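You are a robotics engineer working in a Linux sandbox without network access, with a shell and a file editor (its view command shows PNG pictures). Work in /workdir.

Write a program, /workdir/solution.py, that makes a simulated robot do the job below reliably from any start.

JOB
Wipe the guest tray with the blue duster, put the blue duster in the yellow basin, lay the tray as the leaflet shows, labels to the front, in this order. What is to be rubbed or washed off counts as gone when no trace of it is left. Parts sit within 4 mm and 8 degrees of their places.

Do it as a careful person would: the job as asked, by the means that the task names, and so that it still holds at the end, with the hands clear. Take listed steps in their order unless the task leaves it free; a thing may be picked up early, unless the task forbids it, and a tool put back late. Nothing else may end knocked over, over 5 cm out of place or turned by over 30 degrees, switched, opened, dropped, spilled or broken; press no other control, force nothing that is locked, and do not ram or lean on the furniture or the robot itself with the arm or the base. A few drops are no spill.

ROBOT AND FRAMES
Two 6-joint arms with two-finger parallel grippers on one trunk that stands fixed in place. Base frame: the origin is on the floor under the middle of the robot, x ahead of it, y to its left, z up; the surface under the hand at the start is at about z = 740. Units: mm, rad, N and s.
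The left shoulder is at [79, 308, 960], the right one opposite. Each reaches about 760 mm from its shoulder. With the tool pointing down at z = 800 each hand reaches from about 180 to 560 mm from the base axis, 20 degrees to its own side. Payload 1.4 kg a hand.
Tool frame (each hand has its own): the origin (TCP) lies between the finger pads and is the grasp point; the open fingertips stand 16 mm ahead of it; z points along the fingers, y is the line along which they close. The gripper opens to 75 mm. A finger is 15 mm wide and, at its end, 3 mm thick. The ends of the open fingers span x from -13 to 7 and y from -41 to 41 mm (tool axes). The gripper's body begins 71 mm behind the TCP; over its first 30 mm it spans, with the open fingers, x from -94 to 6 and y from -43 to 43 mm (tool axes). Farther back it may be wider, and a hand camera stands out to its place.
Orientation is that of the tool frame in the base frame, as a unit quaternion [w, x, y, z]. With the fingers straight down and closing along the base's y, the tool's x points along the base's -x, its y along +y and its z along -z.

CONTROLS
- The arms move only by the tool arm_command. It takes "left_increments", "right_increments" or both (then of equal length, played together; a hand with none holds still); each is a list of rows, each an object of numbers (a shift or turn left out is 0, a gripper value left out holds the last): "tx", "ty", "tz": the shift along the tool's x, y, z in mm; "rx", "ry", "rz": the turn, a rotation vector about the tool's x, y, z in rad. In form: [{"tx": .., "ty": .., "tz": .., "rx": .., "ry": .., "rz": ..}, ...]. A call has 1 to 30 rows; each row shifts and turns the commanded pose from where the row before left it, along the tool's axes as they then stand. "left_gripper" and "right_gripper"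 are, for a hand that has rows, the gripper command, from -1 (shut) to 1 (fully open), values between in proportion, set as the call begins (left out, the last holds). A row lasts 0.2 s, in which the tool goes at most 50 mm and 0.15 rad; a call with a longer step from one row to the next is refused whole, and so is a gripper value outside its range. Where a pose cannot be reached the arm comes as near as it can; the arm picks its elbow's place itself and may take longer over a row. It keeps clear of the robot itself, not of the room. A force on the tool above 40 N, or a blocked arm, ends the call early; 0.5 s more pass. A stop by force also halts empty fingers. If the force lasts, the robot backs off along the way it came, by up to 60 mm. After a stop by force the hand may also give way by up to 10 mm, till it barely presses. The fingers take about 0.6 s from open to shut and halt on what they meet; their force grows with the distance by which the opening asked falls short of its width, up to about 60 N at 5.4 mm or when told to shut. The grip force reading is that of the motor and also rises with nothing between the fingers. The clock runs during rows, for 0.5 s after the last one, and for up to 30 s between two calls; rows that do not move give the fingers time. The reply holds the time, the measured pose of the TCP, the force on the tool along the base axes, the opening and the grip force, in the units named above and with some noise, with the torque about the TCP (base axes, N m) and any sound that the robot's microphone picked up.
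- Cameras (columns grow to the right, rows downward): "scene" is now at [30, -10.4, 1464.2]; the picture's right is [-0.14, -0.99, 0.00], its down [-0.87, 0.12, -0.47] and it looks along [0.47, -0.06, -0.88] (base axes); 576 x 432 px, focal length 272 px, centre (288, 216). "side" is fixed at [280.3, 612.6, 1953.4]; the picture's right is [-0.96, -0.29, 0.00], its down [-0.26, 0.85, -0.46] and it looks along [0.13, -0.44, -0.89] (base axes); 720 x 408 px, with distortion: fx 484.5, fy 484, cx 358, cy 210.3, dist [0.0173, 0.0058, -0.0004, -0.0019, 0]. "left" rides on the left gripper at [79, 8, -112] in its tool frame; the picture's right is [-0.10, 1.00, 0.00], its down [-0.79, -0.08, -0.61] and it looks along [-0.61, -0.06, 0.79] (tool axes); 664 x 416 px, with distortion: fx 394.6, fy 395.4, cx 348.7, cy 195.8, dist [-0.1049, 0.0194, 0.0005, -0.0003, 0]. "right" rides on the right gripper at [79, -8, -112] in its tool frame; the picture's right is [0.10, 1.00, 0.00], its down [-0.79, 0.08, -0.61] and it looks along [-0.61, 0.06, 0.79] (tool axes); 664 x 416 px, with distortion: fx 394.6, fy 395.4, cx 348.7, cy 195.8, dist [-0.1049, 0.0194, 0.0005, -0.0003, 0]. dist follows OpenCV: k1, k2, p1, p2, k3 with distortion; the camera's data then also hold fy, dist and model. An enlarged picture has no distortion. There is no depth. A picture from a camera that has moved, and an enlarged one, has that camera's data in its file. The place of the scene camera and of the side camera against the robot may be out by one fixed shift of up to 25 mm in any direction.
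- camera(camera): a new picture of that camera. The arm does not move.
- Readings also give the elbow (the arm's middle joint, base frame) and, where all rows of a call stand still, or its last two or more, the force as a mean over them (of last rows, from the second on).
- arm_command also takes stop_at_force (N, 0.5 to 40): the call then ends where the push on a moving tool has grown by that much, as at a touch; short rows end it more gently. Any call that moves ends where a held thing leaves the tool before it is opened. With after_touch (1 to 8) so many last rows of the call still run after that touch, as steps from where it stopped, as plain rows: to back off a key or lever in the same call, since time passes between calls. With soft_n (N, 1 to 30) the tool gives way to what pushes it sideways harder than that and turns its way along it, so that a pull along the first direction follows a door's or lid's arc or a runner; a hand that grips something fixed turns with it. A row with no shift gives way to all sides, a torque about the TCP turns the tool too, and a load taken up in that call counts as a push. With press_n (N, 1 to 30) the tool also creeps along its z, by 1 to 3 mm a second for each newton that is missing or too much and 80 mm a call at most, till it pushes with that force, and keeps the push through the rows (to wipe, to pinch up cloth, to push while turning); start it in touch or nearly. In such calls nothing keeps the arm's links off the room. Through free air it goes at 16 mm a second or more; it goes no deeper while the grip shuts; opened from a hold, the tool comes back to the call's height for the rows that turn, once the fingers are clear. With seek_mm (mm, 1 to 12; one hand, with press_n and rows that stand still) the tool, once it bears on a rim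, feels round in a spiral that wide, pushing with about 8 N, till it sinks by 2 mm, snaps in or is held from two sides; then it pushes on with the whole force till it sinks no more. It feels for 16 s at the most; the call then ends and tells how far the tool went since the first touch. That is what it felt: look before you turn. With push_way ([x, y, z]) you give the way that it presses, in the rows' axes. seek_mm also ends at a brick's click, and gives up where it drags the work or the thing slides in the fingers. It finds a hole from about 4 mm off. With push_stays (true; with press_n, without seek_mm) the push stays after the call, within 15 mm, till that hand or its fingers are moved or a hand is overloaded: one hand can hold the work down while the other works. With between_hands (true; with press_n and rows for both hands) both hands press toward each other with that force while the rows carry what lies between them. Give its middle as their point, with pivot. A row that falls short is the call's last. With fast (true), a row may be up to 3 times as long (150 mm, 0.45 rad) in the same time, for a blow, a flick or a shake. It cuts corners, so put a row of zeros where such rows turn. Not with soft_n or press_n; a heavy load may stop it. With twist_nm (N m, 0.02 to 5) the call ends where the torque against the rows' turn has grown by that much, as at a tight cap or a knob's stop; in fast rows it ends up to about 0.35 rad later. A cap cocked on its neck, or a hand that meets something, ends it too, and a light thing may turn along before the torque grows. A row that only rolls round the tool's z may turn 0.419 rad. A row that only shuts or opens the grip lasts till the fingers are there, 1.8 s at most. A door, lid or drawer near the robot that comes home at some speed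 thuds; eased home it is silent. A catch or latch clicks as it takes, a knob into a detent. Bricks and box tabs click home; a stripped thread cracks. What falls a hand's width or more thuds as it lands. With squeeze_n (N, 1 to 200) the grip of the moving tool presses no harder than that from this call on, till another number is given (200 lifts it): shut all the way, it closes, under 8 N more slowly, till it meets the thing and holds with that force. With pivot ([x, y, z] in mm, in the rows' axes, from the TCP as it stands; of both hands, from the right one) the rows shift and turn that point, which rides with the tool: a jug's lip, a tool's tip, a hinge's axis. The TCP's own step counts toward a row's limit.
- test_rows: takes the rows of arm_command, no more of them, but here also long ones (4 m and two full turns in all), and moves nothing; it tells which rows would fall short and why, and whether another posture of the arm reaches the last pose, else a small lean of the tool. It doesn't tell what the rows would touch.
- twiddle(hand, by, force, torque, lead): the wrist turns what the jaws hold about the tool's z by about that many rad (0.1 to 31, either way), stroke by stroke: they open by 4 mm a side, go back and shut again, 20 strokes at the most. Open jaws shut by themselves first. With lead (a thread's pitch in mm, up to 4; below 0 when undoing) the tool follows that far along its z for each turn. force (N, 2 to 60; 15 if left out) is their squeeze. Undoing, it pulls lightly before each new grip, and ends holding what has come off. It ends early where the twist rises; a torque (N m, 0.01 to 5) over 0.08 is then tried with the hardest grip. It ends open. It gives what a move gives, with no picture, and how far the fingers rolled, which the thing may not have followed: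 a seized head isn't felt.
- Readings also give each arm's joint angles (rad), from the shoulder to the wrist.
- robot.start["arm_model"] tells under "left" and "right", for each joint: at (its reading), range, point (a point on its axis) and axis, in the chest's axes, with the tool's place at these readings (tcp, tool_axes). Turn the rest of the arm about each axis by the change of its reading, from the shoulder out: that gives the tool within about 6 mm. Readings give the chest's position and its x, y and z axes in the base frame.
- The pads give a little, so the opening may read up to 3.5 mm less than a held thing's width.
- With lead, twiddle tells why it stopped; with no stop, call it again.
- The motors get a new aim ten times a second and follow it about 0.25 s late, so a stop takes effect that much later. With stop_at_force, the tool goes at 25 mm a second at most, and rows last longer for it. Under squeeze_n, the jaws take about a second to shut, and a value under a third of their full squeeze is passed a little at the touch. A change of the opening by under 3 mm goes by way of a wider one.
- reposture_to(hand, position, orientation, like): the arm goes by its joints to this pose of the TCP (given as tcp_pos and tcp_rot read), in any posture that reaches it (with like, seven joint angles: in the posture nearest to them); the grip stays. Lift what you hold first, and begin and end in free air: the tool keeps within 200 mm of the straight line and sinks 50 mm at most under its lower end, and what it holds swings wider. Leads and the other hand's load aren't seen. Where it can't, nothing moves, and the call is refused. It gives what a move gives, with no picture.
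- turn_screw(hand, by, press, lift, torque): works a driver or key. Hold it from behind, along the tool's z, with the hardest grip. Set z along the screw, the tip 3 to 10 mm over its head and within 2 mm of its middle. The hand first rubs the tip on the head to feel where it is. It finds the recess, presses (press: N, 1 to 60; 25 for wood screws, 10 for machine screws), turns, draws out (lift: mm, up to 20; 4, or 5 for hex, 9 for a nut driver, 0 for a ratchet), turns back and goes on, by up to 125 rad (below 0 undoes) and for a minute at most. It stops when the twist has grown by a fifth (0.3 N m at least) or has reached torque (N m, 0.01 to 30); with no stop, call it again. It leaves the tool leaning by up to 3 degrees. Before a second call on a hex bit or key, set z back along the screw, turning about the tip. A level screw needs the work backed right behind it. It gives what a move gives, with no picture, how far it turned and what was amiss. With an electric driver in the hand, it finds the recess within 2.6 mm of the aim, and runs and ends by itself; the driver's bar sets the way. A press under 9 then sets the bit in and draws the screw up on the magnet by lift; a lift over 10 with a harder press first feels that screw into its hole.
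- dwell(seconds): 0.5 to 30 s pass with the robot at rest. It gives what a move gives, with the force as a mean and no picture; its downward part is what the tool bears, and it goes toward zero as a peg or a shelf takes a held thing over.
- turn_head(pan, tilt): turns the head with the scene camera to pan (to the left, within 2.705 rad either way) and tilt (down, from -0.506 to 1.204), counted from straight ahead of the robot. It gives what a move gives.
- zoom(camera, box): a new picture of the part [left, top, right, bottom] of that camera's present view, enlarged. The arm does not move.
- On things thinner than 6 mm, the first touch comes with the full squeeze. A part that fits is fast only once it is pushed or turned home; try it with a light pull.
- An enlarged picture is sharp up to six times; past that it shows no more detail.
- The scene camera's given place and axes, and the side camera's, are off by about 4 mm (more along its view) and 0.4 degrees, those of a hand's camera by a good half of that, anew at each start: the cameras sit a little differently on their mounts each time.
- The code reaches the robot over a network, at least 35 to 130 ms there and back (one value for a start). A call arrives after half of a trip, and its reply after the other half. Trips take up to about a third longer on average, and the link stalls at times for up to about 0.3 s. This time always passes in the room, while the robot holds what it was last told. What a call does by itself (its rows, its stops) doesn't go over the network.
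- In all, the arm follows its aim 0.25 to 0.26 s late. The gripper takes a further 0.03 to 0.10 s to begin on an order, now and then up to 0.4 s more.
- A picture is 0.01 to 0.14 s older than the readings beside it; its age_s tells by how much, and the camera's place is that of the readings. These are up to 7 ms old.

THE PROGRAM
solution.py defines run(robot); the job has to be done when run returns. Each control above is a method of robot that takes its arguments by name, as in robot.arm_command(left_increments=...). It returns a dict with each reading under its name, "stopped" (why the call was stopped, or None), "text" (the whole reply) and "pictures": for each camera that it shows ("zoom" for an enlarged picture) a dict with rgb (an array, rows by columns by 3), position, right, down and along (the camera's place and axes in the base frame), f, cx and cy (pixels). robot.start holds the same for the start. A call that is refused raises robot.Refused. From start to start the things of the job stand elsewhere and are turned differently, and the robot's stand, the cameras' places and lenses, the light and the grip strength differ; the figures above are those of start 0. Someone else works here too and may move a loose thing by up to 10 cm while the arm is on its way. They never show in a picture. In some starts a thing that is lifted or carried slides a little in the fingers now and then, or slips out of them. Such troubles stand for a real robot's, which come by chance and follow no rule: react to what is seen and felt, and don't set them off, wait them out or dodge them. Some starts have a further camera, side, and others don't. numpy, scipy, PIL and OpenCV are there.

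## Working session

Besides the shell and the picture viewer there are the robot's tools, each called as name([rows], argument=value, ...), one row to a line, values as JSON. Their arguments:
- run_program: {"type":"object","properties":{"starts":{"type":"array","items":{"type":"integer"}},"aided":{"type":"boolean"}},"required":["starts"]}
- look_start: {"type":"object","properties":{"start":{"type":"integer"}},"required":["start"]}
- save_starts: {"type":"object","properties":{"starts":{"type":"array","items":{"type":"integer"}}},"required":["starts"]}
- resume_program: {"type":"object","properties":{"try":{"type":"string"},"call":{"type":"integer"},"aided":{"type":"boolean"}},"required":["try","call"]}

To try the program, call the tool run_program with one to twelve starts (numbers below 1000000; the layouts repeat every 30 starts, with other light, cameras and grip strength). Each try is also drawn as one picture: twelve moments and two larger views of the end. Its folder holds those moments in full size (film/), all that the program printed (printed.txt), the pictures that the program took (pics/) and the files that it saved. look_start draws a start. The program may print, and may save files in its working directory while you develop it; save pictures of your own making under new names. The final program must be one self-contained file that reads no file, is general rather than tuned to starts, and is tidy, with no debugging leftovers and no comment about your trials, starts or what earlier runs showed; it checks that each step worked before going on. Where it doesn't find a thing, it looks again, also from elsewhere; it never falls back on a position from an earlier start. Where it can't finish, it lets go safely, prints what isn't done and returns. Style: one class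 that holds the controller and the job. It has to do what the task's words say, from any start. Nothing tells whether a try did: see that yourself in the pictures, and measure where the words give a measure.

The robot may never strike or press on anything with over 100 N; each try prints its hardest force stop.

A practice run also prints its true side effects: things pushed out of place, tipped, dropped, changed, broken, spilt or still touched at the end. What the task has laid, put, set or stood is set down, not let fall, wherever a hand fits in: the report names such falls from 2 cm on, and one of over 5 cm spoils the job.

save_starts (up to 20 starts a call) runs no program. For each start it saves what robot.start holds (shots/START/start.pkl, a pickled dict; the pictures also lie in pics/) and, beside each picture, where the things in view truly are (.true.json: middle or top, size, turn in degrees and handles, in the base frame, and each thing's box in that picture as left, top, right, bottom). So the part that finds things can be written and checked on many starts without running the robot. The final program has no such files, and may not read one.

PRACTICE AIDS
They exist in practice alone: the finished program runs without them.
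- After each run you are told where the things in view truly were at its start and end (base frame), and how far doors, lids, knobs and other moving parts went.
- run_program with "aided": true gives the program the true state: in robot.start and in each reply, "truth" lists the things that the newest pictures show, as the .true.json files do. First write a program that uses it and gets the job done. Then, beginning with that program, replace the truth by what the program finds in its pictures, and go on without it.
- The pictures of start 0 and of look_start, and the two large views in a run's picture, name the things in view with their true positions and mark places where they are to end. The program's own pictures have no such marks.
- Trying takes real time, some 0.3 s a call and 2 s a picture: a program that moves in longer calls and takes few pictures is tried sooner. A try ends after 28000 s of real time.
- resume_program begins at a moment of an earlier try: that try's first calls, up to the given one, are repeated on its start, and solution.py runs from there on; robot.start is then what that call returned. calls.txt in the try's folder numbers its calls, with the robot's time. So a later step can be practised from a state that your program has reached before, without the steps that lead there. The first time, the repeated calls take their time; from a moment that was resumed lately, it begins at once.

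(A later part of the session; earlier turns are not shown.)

```bash
cd /workdir; ls; ls dev tmp | head -120; wc -l dev/*.py
```

```text
build.sh
dev
pics
py
runs
shots
solution.py
start0
tmp
dev:
arm.py
cloth.py
ctl.py
ctl_job.py
ctl_lay.py
ctl_wipe.py
data.py
debug.py
detect.py
geom.py
kin.py
labels.py
load.py
parts.py
plan.py
shapes.py
track.py
views.py
vision.py
viz.py

tmp:
a.png
an.py
b.png
both.sh
bundle.py
c1.py
cams.pkl
closeups.pkl
cov.py
crop.py
d0.txt
d1.txt
det.py
dev019
dev020
e1.py
e2.py
e3.py
e4.py
e5.py
e6.py
e7.py
e8.py
e9.py
ed.py
err.pkl
err.py
err2.py
err2_0.pkl
err2_1.pkl
err2_10.pkl
err2_12.pkl
err2_2.pkl
err2_3.pkl
err2_4.pkl
err2_5.pkl
err2_6.pkl
err2_7.pkl
err2_8.pkl
err2_9.pkl
errfit.py
errfit2.py
errfit3.py
et.py
far.py
fr.py
g.py
held.py
j1.py
kf.py
kinfit.py
lab0.py
lab1.py
lab2.py
lab3.py
lab4.py
lab5.py
lab5_0.pkl
lab5_1.pkl
lab5_10.pkl
lab5_12.pkl
lab5_2.pkl
lab5_3.pkl
lab5_4.pkl
lab5_5.pkl
lab5_6.pkl
lab5_7.pkl
lab5_8.pkl
lab5_9.pkl
lab6.py
lagq.py
lagt.py
leaf.py
leaf2.py
mock.py
mont.py
nowipe.py
ov.py
plan.py
pm.py
prof.py
r0.pkl
r1.pkl
reg.py
sh.py
show.py
sim.py
slid.py
soapref.npy
t.py
t2.py
tr.py
v.py
v2.py
w0.pkl
w1.pkl
w10.pkl
   180 dev/arm.py
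    73 dev/cloth.py
   373 dev/ctl.py
    32 dev/ctl_job.py
   291 dev/ctl_lay.py
   103 dev/ctl_wipe.py
    24 dev/data.py
   214 dev/debug.py
   252 dev/detect.py
   104 dev/geom.py
    41 dev/kin.py
   127 dev/labels.py
     6 dev/load.py
   206 dev/parts.py
   406 dev/plan.py
   107 dev/shapes.py
    97 dev/track.py
    24 dev/views.py
   236 dev/vision.py
    21 dev/viz.py
  2917 total
```

```bash
cd /workdir; cat dev/ctl_lay.py dev/ctl_job.py
```

```text
    # ------------------------------------------------------------ taking and putting

    def in_hand(self, arm):
        """The grasp that the arm has, in the form of grasps to choose from."""
        return Record(tools=true_tool(arm)[None], grips=arm.grip[None], widths=np.array([arm.gap]),
                      openings=np.array([arm.gap]), costs=np.zeros(1), leeway=1.0)

    def still_holds(self, arm):
        """Whether the fingers still rest on the thing; if not, its place is no longer known."""
        if arm.held and arm.gap < 0.6 * arm.width:
            forget(arm.held)
            arm.held.last, arm.held = None, None
        return arm.held is not None

    def approach(self, thing, move):
        """Brings the open hand over a thing, looking twice; returns how far that is from its planned pose."""
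        arm, planned, turn = move.arm, thing.T, label_turns(thing)[0]
        self.calibrate(arm)
        top = apply(planned, thing.shape.skin[:, :3])[:, 2].max()
        for near in (False, True):
            if thing.T is None:
                return None
            tool, before = thing.T @ inv(planned) @ move.tool, thing.T
            if near:
                q = readings_for(arm, tool)
                arrived = joint_room(q) > -0.02 and self.travel(
                    arm, ascent(arm, q, underside(arm, q) + top + 22 - tool[2, 3])[-1], opening=move.opening)
            else:
                arrived = self.travel(arm, viewpoint(arm, middle_of(thing), self.obstacles(), tool))
            if (not arrived or not self.sight(arm, thing, 1.5 if near else 3.0) or self.disturbed
                    or thing.holder and self.laid(thing)
                    or np.linalg.norm(thing.T[:3, 3] - before[:3, 3]) > (12 if near else 7)
                    or abs(wrap(label_turns(thing)[0] - turn)) > 0.3):
                return None
        return thing.T @ inv(planned)

    def take(self, thing, move):
        """Closes the hand on a thing, and tells whether it has it."""
        arm, correction = move.arm, self.approach(thing, move)
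        if correction is None:
            return False
        tool = correction @ move.tool
        if thing is self.duster:
            self.line(arm, shifted(tool, -4 * UP), 60.0, free=False)
        elif self.line(arm, tool, 70.0):
            self.settle(arm, tool, PAD, tolerances(2.2, 2.2, 0.05, 0.05), 3)
        else:
            self.rise(arm)
            self.disturbed = True
            return False
        self.set_fingers(arm, 0.0, squeeze_n=thing.shape.squeeze)
        width = 10.0 if thing is self.duster else move.width
        if not 0.6 * width - 1 < arm.gap < width + 8:
            self.set_fingers(arm, move.opening)
            self.rise(arm)
            self.disturbed = True
            return False
        miss = inv(true_tool(arm)) @ tool
        arm.held, arm.width, arm.source = thing, arm.gap, thing.T
        arm.grip = arm.first_grip = pose(ry(rotvec(miss[:3, :3])[1]), miss[:3, 3] * [1, 0, 1]) @ move.grip
        return True

    def fit_grip(self, arm, view):
        """Finds in the hand's picture how the thing sits between the fingers."""
        tool, results = true_tool(arm), []
        axes = np.kron(np.eye(2), tool[:3, :3])
        for prior in (spread(1.2, 1.2, 1.0, 0.012, 0.02, 0.02), spread(6, 1.5, 7, 0.02, 0.16, 0.03)):
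            trial = Record(shape=arm.held.shape, T=tool @ arm.first_grip)
            results.append(fit(view, [trial], view.screens[:-1], apply(tool, PAD), axes @ prior @ axes.T))
        slid = results[1].support > max(results[0].support + 0.1, 0.6 * arm.held.shape.crisp)
        arm.grip = inv(tool) @ results[int(slid)].motion @ tool @ arm.first_grip
        if slid:
            arm.first_grip = arm.grip
        arm.held.T = tool @ arm.grip
        return results

    def inspect(self, arm, move):
        """Looks at the held thing and at its place; false if either is not as the move was planned for."""
        thing = arm.held
        holder = thing.holder if move.kind == "lay" and thing.holder is not self.tray else None
        if holder:
            self.unsettle(holder, 1.5)
        view = self.look(arm, holder)
        if thing is self.duster:
            return not self.disturbed
        self.fit_grip(arm, view)
        change = between(move.target @ inv(move.grip), self.aim(thing, move) @ inv(arm.grip))
        return not self.disturbed and np.linalg.norm(change[:3]) < 12 and np.linalg.norm(change[3:]) < 0.2

    @staticmethod
    def aim(thing, move):
        """The move's target, after what has since been seen of the thing's holder and label."""
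        if move.kind != "lay":
            return move.target
        home, turns = home_pose(thing), label_turns(thing)
        return home @ pose(rz(turns[0] if len(turns) == 1 else heading(inv(home) @ move.target)))

    def height(self, arm, move):
        """How far the held thing is above its seat."""
        return (true_tool(arm) @ arm.grip - self.aim(arm.held, move))[2, 3]

    def enter(self, arm, move, poses):
        """Leads the held thing into its close-fitting place along these poses, which count from its seat."""
        def tools():
            return self.aim(arm.held, move) @ poses @ inv(arm.grip)

        self.line(arm, tools()[0])
        if not self.inspect(arm, move):
            return False
        self.settle(arm, tools()[0], arm.grip[:3, 3], tolerances(1.5, 1.5, 0.04, 0.025), 3)
        path = np.vstack([tool_line(a, b, 4.0, 0.04) for a, b in zip(tools(), tools()[1:])])
        self.follow(arm, [reachable_part(arm, path)], 30.0, free=False)
        return True

    def insert(self, arm, move, depth):
        """Takes the held thing past the rim of its place, by another corner each time that it catches."""
        options = entries(arm, self.aim(arm.held, move), depth, self.obstacles())
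        for poses in (options * 2)[:4]:
            if not self.enter(arm, move, poses) or not self.still_holds(arm):
                return False
            if self.height(arm, move) < max(depth - 8, 7):
                return True
            self.line(arm, shifted(true_tool(arm), (depth + 10 - self.height(arm, move)) * UP), free=False)
        return False

    def line_up(self, arm, move):
        """Holds the thing just above its seat, where nothing drags on it, and brings it to its place.

        If it fits closely in a holder that has slid on the tray, it draws that back.
        """
        thing = arm.held
        weights = tolerances(1.2, 2.0, 0.03, 0.1 if thing.shape.turns == ROUND and thing.label is None else 1 / thing.shape.radius)
        for step in range(6):
            target = self.aim(thing, move)
            astray = (due_pose(thing) - target)[:3, 3] * [1, 1, 0] * (thing.shape is not COVER)
            draws = thing.shape.lead and np.linalg.norm(astray) > 1.7 and 0 < step < 5
            aside = astray + unit(astray) * thing.shape.lead.play if draws else astray / 2 * (step > 0 or not thing.shape.lead)
            tool = shifted(target, aside + move.drop * UP) @ inv(arm.grip)
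            if step == 0:
                self.line(arm, tool, 70.0, free=not thing.shape.lead)
            elif self.settle(arm, tool, arm.grip[:3, 3], weights, 3) == 0 or step == 5 or step > 1 and not draws:
                break
            if not self.still_holds(arm) or not self.inspect(arm, move):
                return False
        return self.height(arm, move) < move.drop + 4 and (true_tool(arm) @ arm.grip)[2, 2] > 0.994

    def put(self, move):
        """Carries the held thing to the move's target and sets it down; false if that did not come about."""
        arm, thing = move.arm, move.arm.held
        depth = rise_over(move.target, thing.shape, self.obstacles(self.tray))
        miss = between(true_tool(arm) @ arm.grip, move.target)
        if move.kind == "lay" and np.linalg.norm(miss[:3]) < 9 and np.linalg.norm(miss[3:]) < 0.3:
            done = self.line_up(arm, move)
        else:
            q = readings_for(arm, move.target @ inv(arm.grip))
            done = (joint_room(q) > -0.03 and self.travel(arm, ascent(arm, q, underside(arm, q) + depth + 22)[-1])
                    and self.still_holds(arm) and self.inspect(arm, move))
            if done and move.kind == "lay":
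                done = (not thing.shape.lead or self.insert(arm, move, depth)) and self.line_up(arm, move)
            elif done:
                height = 3.0 if thing is self.duster else -1.0
                self.line(arm, shifted(move.target, height * UP) @ inv(arm.grip), 45.0, free=False)
        if self.still_holds(arm) and done:
            self.let_go(arm, self.aim(thing, move), move.release)
        return done

    def let_go(self, arm, T, opening):
        """Opens the hand, lifts it off the thing that now stands at about T, and looks whether it does."""
        thing = arm.held
        miss = between(T, true_tool(arm) @ arm.grip) * [1, 1, 0, 0, 0, 1]
        self.set_fingers(arm, opening)
        arm.held, thing.T = None, twist(miss * (np.linalg.norm(miss) < 8), T[:3, 3]) @ T
        if thing.holder:
            self.unsettle(thing.holder)
        top = apply(T, thing.shape.skin[:, :3])[:, 2].max()
        self.rise(arm, underside(arm, arm.q) + top + 28 - true_tool(arm)[2, 3])
        self.sight(arm, thing, 2.0)

    def give_back(self, arm):
        """Lowers the held thing where it was taken from until it touches, and lets go."""
        q = readings_for(arm, arm.source @ inv(arm.grip))
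        if joint_room(q) > -0.03:
            self.travel(arm, ascent(arm, q, underside(arm, q) + 45)[-1])
        if self.still_holds(arm):
            height = lowest(arm.held.shape, true_tool(arm) @ arm.grip) - TABLE
            self.line(arm, shifted(true_tool(arm), -height * UP), 30.0, free=False, stop_at_force=6)
            self.let_go(arm, arm.source, arm.gap + 14)

    def draw(self, thing, move):
        """Slides a thing that the hand has closed on along the table."""
        arm, start = move.arm, true_tool(move.arm)
        way = move.target[:3, 3] - thing.T[:3, 3]
        self.line(arm, shifted(start, 0.15 * way + 2 * UP), 30.0, free=False)
        self.line(arm, shifted(start, way + UP), 50.0, free=False)
        self.let_go(arm, move.target, move.release)

    # ------------------------------------------------------------ laying the tray

    def in_place(self, thing, slack=1.0):
        """Whether a part sits in its holder, and on the tray, as the leaflet shows, for all that is known."""
        if thing.T is None or thing.holder.T is None or not upright(thing.T):
            return False
        miss = inv(home_pose(thing)) @ thing.T
        astray = np.linalg.norm((thing.T - due_pose(thing))[:2, 3]) if thing.shape is not COVER else 0.0
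        turns = label_turns(thing)
        turn = 0.0 if len(turns) == ROUND else np.abs(wrap(turns - heading(miss))).min()
        return (max(np.linalg.norm(miss[:2, 3]) - (1 if thing.shape.lead else 0), astray) < 2.7 * slack
                and abs(miss[2, 3]) < 3 and turn < (0.03 if thing.shape.radius > 90 else 0.09) * slack)

    def ready(self, thing):
        """Whether the holder of a part is there to take it."""
        return thing.holder is self.tray or self.ready(thing.holder) and self.in_place(thing.holder, 6.0)

    def targets(self, thing):
        """The poses in which a thing would sit as the leaflet shows."""
        return (home_pose(thing) if self.ready(thing) else due_pose(thing)) @ pose(rz(label_turns(thing)))

    def deliver(self, arm, move):
        """Lays what the arm holds in its place, or else sets it down where it can be taken anew."""
        thing = arm.held
        for attempt in range(6):
            if not self.still_holds(arm):
                return
            if self.disturbed:
                self.rise(arm)
                self.survey()
            picks, targets, obstacles, plan = self.in_hand(arm), self.targets(thing), self.obstacles(), None
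            if move.kind == "lay" and attempt < 3 and self.ready(thing):
                plan = plan_lay([(arm, picks)], thing.shape, targets, obstacles)
            elif move.kind != "lay" and attempt == 0:
                plan = best_place(arm, thing.shape, picks, move.target[None], obstacles, False)
            plan = plan or plan_aside(self.arms, arm, picks, thing, targets, obstacles, self.region)
            if not plan or self.put(plan):
                break
        if self.still_holds(arm):
            self.give_back(arm)

    def shift(self, thing, ready):
        """Makes the next move with a part, towards its place or else aside; false if none can be planned."""
        move = plan_move(self.arms, thing, self.targets(thing), self.obstacles(thing), self.region, ready)
        if move and self.take(thing, move):
            if move.kind == "draw":
                self.draw(thing, move)
            else:
                self.deliver(move.arm, move)
        return move is not None

    def lay(self, thing):
        """One step towards having a part in its place: finding it, reading it, making room, or moving it."""
        thing.tries += 1
        if self.disturbed or thing.T is None:
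            self.survey()
            self.search()
        for _ in range(2):
            if thing.T is not None and not label_known(thing):
                self.visit(thing, outlooks=label_outlooks(thing))
        if thing.T is None or not self.ready(thing) or self.in_place(thing):
            return
        settle_label(thing)
        home = Record(shape=thing.shape, T=home_pose(thing))
        loose = [part for part in self.standing(thing) if part.holder and not self.in_place(part, 6.0)]
        intruders = [part for part in loose if overlap(home, part)]
        if intruders or not self.shift(thing, True):
            if not any(self.shift(part, False) for part in intruders or self.hindrances(thing, loose)):
                self.visit(thing)

    def hindrances(self, thing, loose):
        """Those loose parts, next to a thing or to its place, without which it could be moved."""
        ends = np.array([middle_of(thing), home_pose(thing)[:3, 3]])
        near = sorted(loose, key=lambda part: np.linalg.norm(ends - middle_of(part), axis=1).min() - part.shape.radius)
        for group in [[part] for part in near[:3]] + [near[:4]]:
            if plan_move(self.arms, thing, self.targets(thing), self.obstacles(thing, *group), self.region):
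                return group
        return []

    def laid(self, thing):
        """Whether a part needs no more work; one that carries others is not lifted again."""
        return self.in_place(thing, 1.0 + thing.tries / 10) and (label_known(thing) or thing.tries > 4) or any(self.riders(thing))

    def lay_tray(self):
        """Lays the parts step by step, and checks all from the head after each step."""
        for count in LAYOUT_STEPS:
            for _ in range(4):
                waiting = [part for part in self.parts[:count] if not self.laid(part) and part.tries < MOST_TRIES]
                for part in waiting:
                    while self.ready(part) and not self.laid(part) and part.tries < MOST_TRIES:
                        self.lay(part)
                if waiting:
                    self.survey()
                    self.search()

    # ------------------------------------------------------------ the job

    def work(self):
        if self.first_survey() and self.basin.T is not None:
            self.wiped = self.wipe()
            if self.duster_in_basin():
                self.lay_tray()

    def finish(self):
        """Empties the hands and takes them clear."""
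        for arm in self.arms:
            if self.still_holds(arm):
                self.give_back(arm)
            self.park(arm)

    def left_undone(self):
        if self.tray.T is None:
            return ["everything: the tray was not found"]
        return (["wiping the tray"] * (not self.wiped) + ["putting the duster in the basin"] * (not self.duster_in_basin())
                + [f"laying the {part.name}" for part in self.parts if not self.in_place(part, 1.6)])


def run(robot):
    job = GuestTray(robot)
    try:
        job.work()
    except robot.Refused as refusal:
        print("Stopped early, as a call was refused:", refusal)
    job.finish()
    undone = job.left_undone()
    print("Not done: " + ", ".join(undone) if undone else "Done: tray wiped, duster in the basin, tray laid.")
```

```bash
cd /workdir; cat dev/ctl.py
```

```text
# ---------------------------------------------------------------- the controller

ROW_KEYS = ("tx", "ty", "tz", "rx", "ry", "rz")
MOST_TRIES = 9
TRAY_DOUBT = 0.3


def tolerances(sideways, height, lean, turn):
    """Weights under which a miss by one of these amounts counts as one."""
    return np.diag(1 / np.array([sideways, sideways, height, lean, lean, turn]))


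class GuestTray:
    """Controls the two arms and the cameras, and does the job with them."""

    def __init__(self, robot):
        self.robot = robot
        self.arms = [make_arm(name, robot.start) for name in SIDES]
        self.things = make_things()
        self.tray, self.leaflet, self.basin, self.duster = (self.things[row[0]] for row in FIXTURES)
        self.parts = [self.things[row[0]] for row in LAYOUT]
        self.head = self.region = None
        self.wiped = self.disturbed = False

    def standing(self, *without):
        """The things whose places are known and that no hand holds."""
        without = [id(thing) for thing in (*without, *(arm.held for arm in self.arms))]
        return [thing for thing in self.things.values() if thing.T is not None and id(thing) not in without]

    def obstacles(self, *without):
        return self.standing(*without) + [PLATE]

    # ------------------------------------------------------------ moving

    def note(self, reply):
        for arm in self.arms:
            note_joints(arm, read_joints(reply, arm.name))
            arm.gap = reply[arm.name + "_finger_gap"]
        return reply

    def send(self, arm, poses, opening=None, **options):
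        """Commands a run of poses, one row each, and tells whether the arm was let finish it."""
        rows = []
        for T in poses:
            for step in tool_line(arm.command, T, 48.0, 0.145):
                rows.append(dict(zip(ROW_KEYS, row_between(arm.command, step).tolist())))
                arm.command = step
        if opening is not None:
            arm.opening = float(np.clip(opening, 0, FULL_OPENING))
            options[arm.name + "_gripper"] = 2 * arm.opening / FULL_OPENING - 1
        for first in range(0, len(rows), 30):
            options[arm.name + "_increments"] = rows[first:first + 30]
            reply = self.note(self.robot.arm_command(**options))
            if reply["stopped"] or "out of reach" in reply["text"]:
                break
        else:
            if np.linalg.norm(arm.command[:3, 3] - tool_pose(arm.side, arm.q)[:3, 3]) < 35:
                return True
        arm.command, arm.in_step = tool_pose(arm.side, arm.q + arm.sag), False
        return False

    def get_in_step(self, arm):
        """Makes the commanded pose known again, and bends the elbow if it has come too straight."""
        q = arm.q + SAG + max(JOINT_LOW[2] - arm.q[2], 0) * np.array([0, -0.9, 1.5, -0.6, 0, 0])
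        T = tool_pose(arm.side, q)
        x, y, z, w = Rotation.from_matrix(T[:3, :3]).as_quat().tolist()
        try:
            self.note(self.robot.reposture_to(hand=arm.name, position=T[:3, 3].tolist(), orientation=[w, x, y, z],
                                              like=robot_joints(arm.side, q).tolist()))
            arm.command, arm.in_step, arm.sag = T, True, SAG.copy()
        except self.robot.Refused:
            arm.command = tool_pose(arm.side, arm.q + SAG)

    def follow(self, arm, legs, speed=180.0, free=True, **options):
        """Moves along paths of readings, one after another. In free air it has to arrive, and learns the sag."""
        steps = [arm.q[None]]
        for leg in legs:
            if len(leg) and np.abs(leg - steps[-1][-1]).max() > 0.0015:
                steps.append(paced(arm.side, np.vstack([steps[-1][-1], leg]), speed))
        aims, way = aims_for(arm, np.vstack(steps[1:] or steps))
        finished = self.send(arm, tool_pose(arm.side, aims), **options)
        ends = tool_pose(arm.side, np.array([steps[-1][-1], arm.q]))[:, :3, 3]
        if free and np.linalg.norm(ends[0] - ends[1]) > 13:
            return False
        if finished and free and arm.in_step:
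            arm.sag += 0.25 * np.abs(way) * np.clip(aims[-1] - way * FRICTION - arm.sag - arm.q, -0.012, 0.012)
        return finished

    def line(self, arm, T, speed=90.0, **options):
        """Moves the tool straight towards a pose, as far as the arm reaches."""
        return self.follow(arm, [reachable_part(arm, tool_line(true_tool(arm), T, 8.0, 0.05))], speed, **options)

    def rise(self, arm, level=CLEAR_HEIGHT):
        """Lifts the hand and its load straight up, above a level."""
        if underside(arm, arm.q) < level - 3:
            self.follow(arm, [ascent(arm, arm.q, level)], 110.0, free=False)
        if not arm.in_step:
            self.get_in_step(arm)

    def travel(self, arm, goal, **options):
        """Takes the arm, over all things, to these readings; the other arm makes way first."""
        if goal is None or not np.isfinite(goal).all():
            return False
        for other in self.arms:
            if other is not arm:
                self.park(other)
        if not arm.in_step:
            self.rise(arm)
        out = self.parking_way(arm)[::-1] if arm.parked else arm.q[None]
        arm.parked = False
        up, over, down = route(arm, out[-1], goal, self.obstacles())
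        legs = [np.vstack([out, up]), over, down]
        return self.follow(arm, [np.vstack(legs[:2]), down] if len(out) > 1 else legs, **options)

    @staticmethod
    def parking_way(arm):
        """Out of the head's view, with the arm drawn in while it passes the side."""
        return np.array([TUCKED - [0.6, 0, 0, 0, 0, 0], TUCKED, PARKED]) * [arm.side, 1, 1, 1, 1, 1]

    def park(self, arm):
        """Takes an empty hand aside. What the other arm does may change the command that it holds there."""
        for _ in range(3):
            if not arm.parked and not arm.held:
                if not arm.in_step:
                    self.rise(arm)
                way = self.parking_way(arm)
                up, over, down = route(arm, arm.q, way[0], self.obstacles())
                arm.parked = self.follow(arm, [up, np.vstack([over, down, way])], 210.0)
                arm.in_step = False

    def settle(self, arm, goal, point, weights, tries=4):
        """Moves the fewest joints till the weighted miss, at a point of the tool, is below one."""
        for attempt in range(tries):
            tool = true_tool(arm)
            at = apply(tool, point)
            miss = weights @ np.r_[apply(goal, point) - at, between(tool, goal)[3:]]
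            if np.linalg.norm(miss) < 1:
                return attempt
            step = least_joints(weights @ joint_rates(arm.side, arm.q, at), miss)
            step *= 0.12 / max(np.abs(step).max(), 0.12)
            if not self.follow(arm, [np.clip(arm.q + step, JOINT_LOW, JOINT_HIGH)[None]], 60.0):
                break
        return tries

    def set_fingers(self, arm, opening, **options):
        self.send(arm, [arm.command] * 2, opening, **options)

    # ------------------------------------------------------------ seeing

    def overview(self, points=None):
        """An enlarged picture from the head, put together from tiles, of these points or the table."""
        size, tile = np.array(self.head.rgb.shape[1::-1]), np.array([144, 108])
        low, high = np.array([0, 45]), np.array([size[0], 369])
        if points is not None:
            pixels = np.clip(project(self.head, points)[0], 0, size)
            low, high = pixels.min(0), pixels.max(0)
        counts = np.maximum(np.ceil((high - low) / tile), 1).astype(int)
        corner = np.clip((low + high - counts * tile) // 2, 0, size - counts * tile).astype(int)
        tiles = [[self.robot.zoom(camera="scene", box=np.r_[corner + tile * (i, j), corner + tile * (i + 1, j + 1)].tolist())
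                  ["pictures"]["zoom"] for i in range(counts[0])] for j in range(counts[1])]
        rgb = np.vstack([np.hstack([picture["rgb"] for picture in row]) for row in tiles])
        return make_view({**tiles[0][0], "rgb": rgb}, self.head.T)

    def look(self, arm, sought=None):
        """A picture from the hand. It is placed by the things in it, and corrects their poses in turn.

        Its clarity tells, by name, how well each thing in view showed. If one is plainly not there,
        the table counts as disturbed until the next survey.
        """
        rows, columns = self.robot.start["pictures"][arm.name]["rgb"].shape[:2]
        view = make_view(self.robot.zoom(camera=arm.name, box=[0, 0, columns, rows])["pictures"]["zoom"], None)
        view.blinds.append(Record(T=true_tool(arm), shape=hand_shape(arm.gap)))
        view.screens, view.clarity = self.standing() + view.blinds, {}
        if arm.held is not None:
            view.screens.append(Record(T=true_tool(arm) @ arm.grip, shape=arm.held.shape))
        landmarks = self.standing(self.duster, self.leaflet)
        view.agreement = locate_camera(arm, view, landmarks)
        for thing, own in zip(landmarks, view.agreement.each):
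            outlook = view.T[:3, 3] - middle_of(thing)
            if own.count > 20 and (thing is sought or outlook[2] > 0.3 * np.linalg.norm(outlook)):
                view.clarity[thing.name] = self.update(view, thing, own, thing is sought)
                if view.clarity[thing.name] < 0.25 and own.count > 45 and arm.calibrated and thing.alarms < 2:
                    thing.alarms += 1
                    self.disturbed = True
        return view

    def update(self, view, thing, own, sought):
        """Takes over a thing's own fit, or a wider one if that is better; tells how clearly the thing showed."""
        shape, placed = thing.shape, view.agreement.placed
        clear = own.support > 0.55 * shape.crisp
        if thing is not self.tray and clear and placed:
            self.correct(thing, own.T @ inv(thing.T), max(own.doubt, 0.6))
        weak = not clear and (sought or own.count > 45) or sought and own.support < 0.85 and shape.radius > 90
        if thing is not self.tray and weak and (placed or view.agreement.count < 2 * own.count):
            wider = refit(view, thing, view.screens, 7.0)
            if wider.count > 0.7 * own.count and wider.support > 0.75 * shape.crisp and outweighs(wider, own, shape, 0.03):
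                self.correct(thing, wider.motion, 2.5)
                own = wider
        return own.support / shape.crisp

    def calibrate(self, arm):
        """Looks at the tray with the wrist turned in several ways, to learn the arm's errors."""
        places = apply(self.tray.T, [[x, y, 0] for x in (-130, 0, 130) for y in (-80, 0, 80)])
        place = min(places, key=lambda place: abs(radius_from(arm, place) - 340) - place[0] / 4)
        for _ in range(0 if arm.calibrated else 2):
            good = 0
            for tilt, spin in ((0.0, 1.2), (0.45, 0.0), (0.0, -1.2)):
                swing = np.arctan2(place[1] - 300 * arm.side, place[0] - 60)
                tool = pose(rz(swing) @ ry(np.pi - tilt) @ rz(spin), place)
                self.travel(arm, viewpoint(arm, place, self.obstacles(), tool))
                good += self.look(arm).agreement.support > 0.48
            if good == 3:
                break
            self.survey()
        arm.calibrated = True

    def riders(self, thing):
        """The parts that sit in their places in a thing."""
        return [part for part in self.parts if part.holder is thing and part.T is not None and thing.T is not None
                and not any(part is arm.held for arm in self.arms)
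                and np.linalg.norm(part.T[:3, 3] - home_pose(part)[:3, 3]) < 15]

    def correct(self, thing, motion, doubt):
        """Moves what is known of a thing's pose, and that of all that sits in it."""
        for rider in self.riders(thing):
            self.correct(rider, motion, max(rider.doubt, doubt))
        thing.T, thing.doubt = squared(motion @ thing.T), TRAY_DOUBT if thing is self.tray else doubt

    def unsettle(self, thing, doubt=2.0):
        """Notes that a thing, and all that sits in it, may have been moved a little."""
        if thing is not self.tray and thing.T is not None:
            self.correct(thing, np.eye(4), max(thing.doubt, doubt))

    def read(self, view, thing, screens):
        """Reads a thing's label; among its neighbours in the stand, a bottle is read only if need be."""
        if not (thing.shape is BOTTLE and self.in_place(thing, 3.0) and label_known(thing)):
            read_label(view, thing, screens)

    def sight(self, arm, thing, doubt=3.0):
        """Looks at a standing thing from the hand; if it is in view but does not show, forgets its pose."""
        self.unsettle(thing, doubt)
        view = self.look(arm, thing)
        clarity = duster_share(view, thing) if thing is self.duster else view.clarity.get(thing.name)
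        if clarity is not None and clarity < 0.5:
            thing.missed_at.append(middle_of(thing))
            forget(thing)
        elif clarity is not None:
            self.read(view, thing, view.screens)
        return thing.T is not None

    def visit(self, thing, **options):
        """Takes the nearer hand to where it sees a thing, and looks at it."""
        arm = nearest(self.arms, middle_of(thing))
        self.calibrate(arm)
        return (thing.T is not None and self.travel(arm, viewpoint(arm, middle_of(thing), self.obstacles(), **options))
                and self.sight(arm, thing))

    def first_survey(self):
        """Turns the head to the table, corrects its camera by the tray, and finds everything."""
        for arm in self.arms:
            self.park(arm)
        for pan in (0.1 + 0.4 * self.robot.start["head pan, tilt"][0], 0.0, 0.35, -0.3):
            self.robot.turn_head(pan=pan, tilt=1.05)
            picture = self.robot.camera(camera="scene")["pictures"]["scene"]
            self.head = make_view(picture, given_pose(picture))
            view = self.overview()
            find_tray(view, colour_maps(view), self.tray)
            if self.tray.T is not None:
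                self.head.T, self.tray.doubt = view.T, TRAY_DOUBT
                find_leaflet(view, self.leaflet)
                self.survey(view)
                outlines = [apply(thing.T, thing.shape.skin[:, :3]) for thing in self.standing(self.leaflet)]
                self.region = ConvexHull(np.vstack(outlines)[:, :2]).equations
                self.search()
                return True
        return False

    def survey(self, view=None):
        """Checks from the head that everything is where it is thought to be, and finds what is not."""
        if view is None:
            for arm in self.arms:
                self.park(arm)
            view = self.overview()
        for arm in (arm for arm in self.arms if arm.held):
            view.blinds += [Record(T=np.eye(4), shape=arm_shape(arm.side, true_joints(arm))),
                            Record(T=true_tool(arm), shape=hand_shape(arm.gap)),
                            Record(T=true_tool(arm) @ arm.grip, shape=arm.held.shape)]
        self.disturbed = False
        for thing in self.standing(self.duster):
            self.check(view, thing)
        for part in self.missing(self.parts):
            trial = part.tries and part.holder.T is not None and Record(shape=part.shape, T=home_pose(part))
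            result = trial and fit_level(view, trial, self.standing() + view.blinds, 1.5)
            if result and result.count > 25 and result.support > 0.75 * part.shape.crisp:
                part.T, part.doubt = result.motion @ trial.T, 2.5
        self.find_missing(view, SEARCH_AREA)
        if not any(arm.held is self.duster for arm in self.arms):
            self.duster.T = find_duster(view, self.standing())
        return view

    def check(self, view, thing):
        """Compares a thing's pose with the head's picture, which is less exact than one from a hand."""
        screens = self.standing() + view.blinds
        result = refit(view, thing, screens, 0.7 if thing is self.tray else 2.5)
        if result.count < 25:
            return
        if result.support > (0.85 if thing is self.tray else 0.55) * thing.shape.crisp:
            self.read(Record(**{**vars(view), "T": inv(result.motion) @ view.T}), thing, screens)
            change = between(thing.T, result.motion @ thing.T)
            moved = np.linalg.norm(change[:3]) + abs(change[5]) * thing.shape.radius / 2
            if moved > (1.2 if thing is self.tray else 4.0):
                self.correct(thing, result.motion, 2.5)
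            elif moved > 2.0:
                self.unsettle(thing)
        elif thing is self.tray:
            self.follow_tray(view, result)
        elif thing.shape is LEAFLET:
            find_leaflet(view, thing)
        else:
            forget(thing)

    def follow_tray(self, view, unmoved):
        """Finds the tray anew, and takes that over if it shows better there than in the fit where it was."""
        trial = Record(shape=TRAY, T=None)
        find_tray(Record(**vars(view)), colour_maps(view), trial)
        result = trial.T is not None and fit_level(view, trial, self.standing(self.tray) + view.blinds, 1.5)
        if result and outweighs(result, unmoved, TRAY, 0.08):
            T = result.motion @ trial.T
            turn = wrap(heading(T) - heading(self.tray.T), np.pi)
            self.correct(self.tray, flat(*T[:3, 3], heading(self.tray.T) + turn) @ inv(self.tray.T), 2.5)

    def missing(self, things):
        return [thing for thing in things if thing.T is None and not any(thing is arm.held for arm in self.arms)]

    def find_missing(self, view, area):
        maps = self.missing([self.basin] + self.parts) and colour_maps(view, self.standing() + view.blinds)
        for group, tumbled in (([self.basin], False), (self.parts, False), (self.parts, True)):
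            sought = self.missing(group)
            if sought:
                find(view, maps, sought, self.standing(self.duster), tumbled, area)
            for thing in (thing for thing in sought if thing.T is not None):
                read_label(view, thing, self.standing() + view.blinds)

    def search(self):
        """Looks from the hands for what the head has not found: where it was, in the shadows, elsewhere."""
        sought = [thing for thing in self.missing([self.basin] + self.parts) if thing.searches < 3]
        for thing in sought:
            thing.searches += 1
            if thing.last is not None:
                thing.T = thing.last
                self.visit(thing, outlooks=(250 * UP,))
        places = places_within(self.region, 110, 25) + 8 * UP
        places = places[(clearance(places[:, None], 0.0, self.obstacles()) > 5)
                        & (np.minimum(*(radius_from(arm, places) for arm in self.arms)) < 760)]
        hidden_by_parts, hidden_by_leaflet = (
            ~unobstructed(self.head.T[:3, 3], places, np.zeros(len(places)), screens)
            for screens in (self.standing(self.leaflet), self.standing(*self.parts)))
        unseen = 0.03 + hidden_by_parts + 0.1 * hidden_by_leaflet
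        near = np.linalg.norm(places[:, None] - places, axis=-1) < 150
        for _ in range(12):
            if not self.missing(sought):
                break
            k = np.argmax(near @ unseen)
            arm = nearest(self.arms, places[k])
            self.calibrate(arm)
            if self.travel(arm, viewpoint(arm, places[k], self.obstacles())):
                view = self.look(arm)
                self.find_missing(view, places[k, :2, None] + [-220, 220])
                unseen[near[k] & in_frame(view, project(view, places)[0], 30)
                       & unobstructed(view.T[:3, 3], places, np.zeros(len(places)), view.screens)] = 0
            unseen[near[k]] *= 0.3
```

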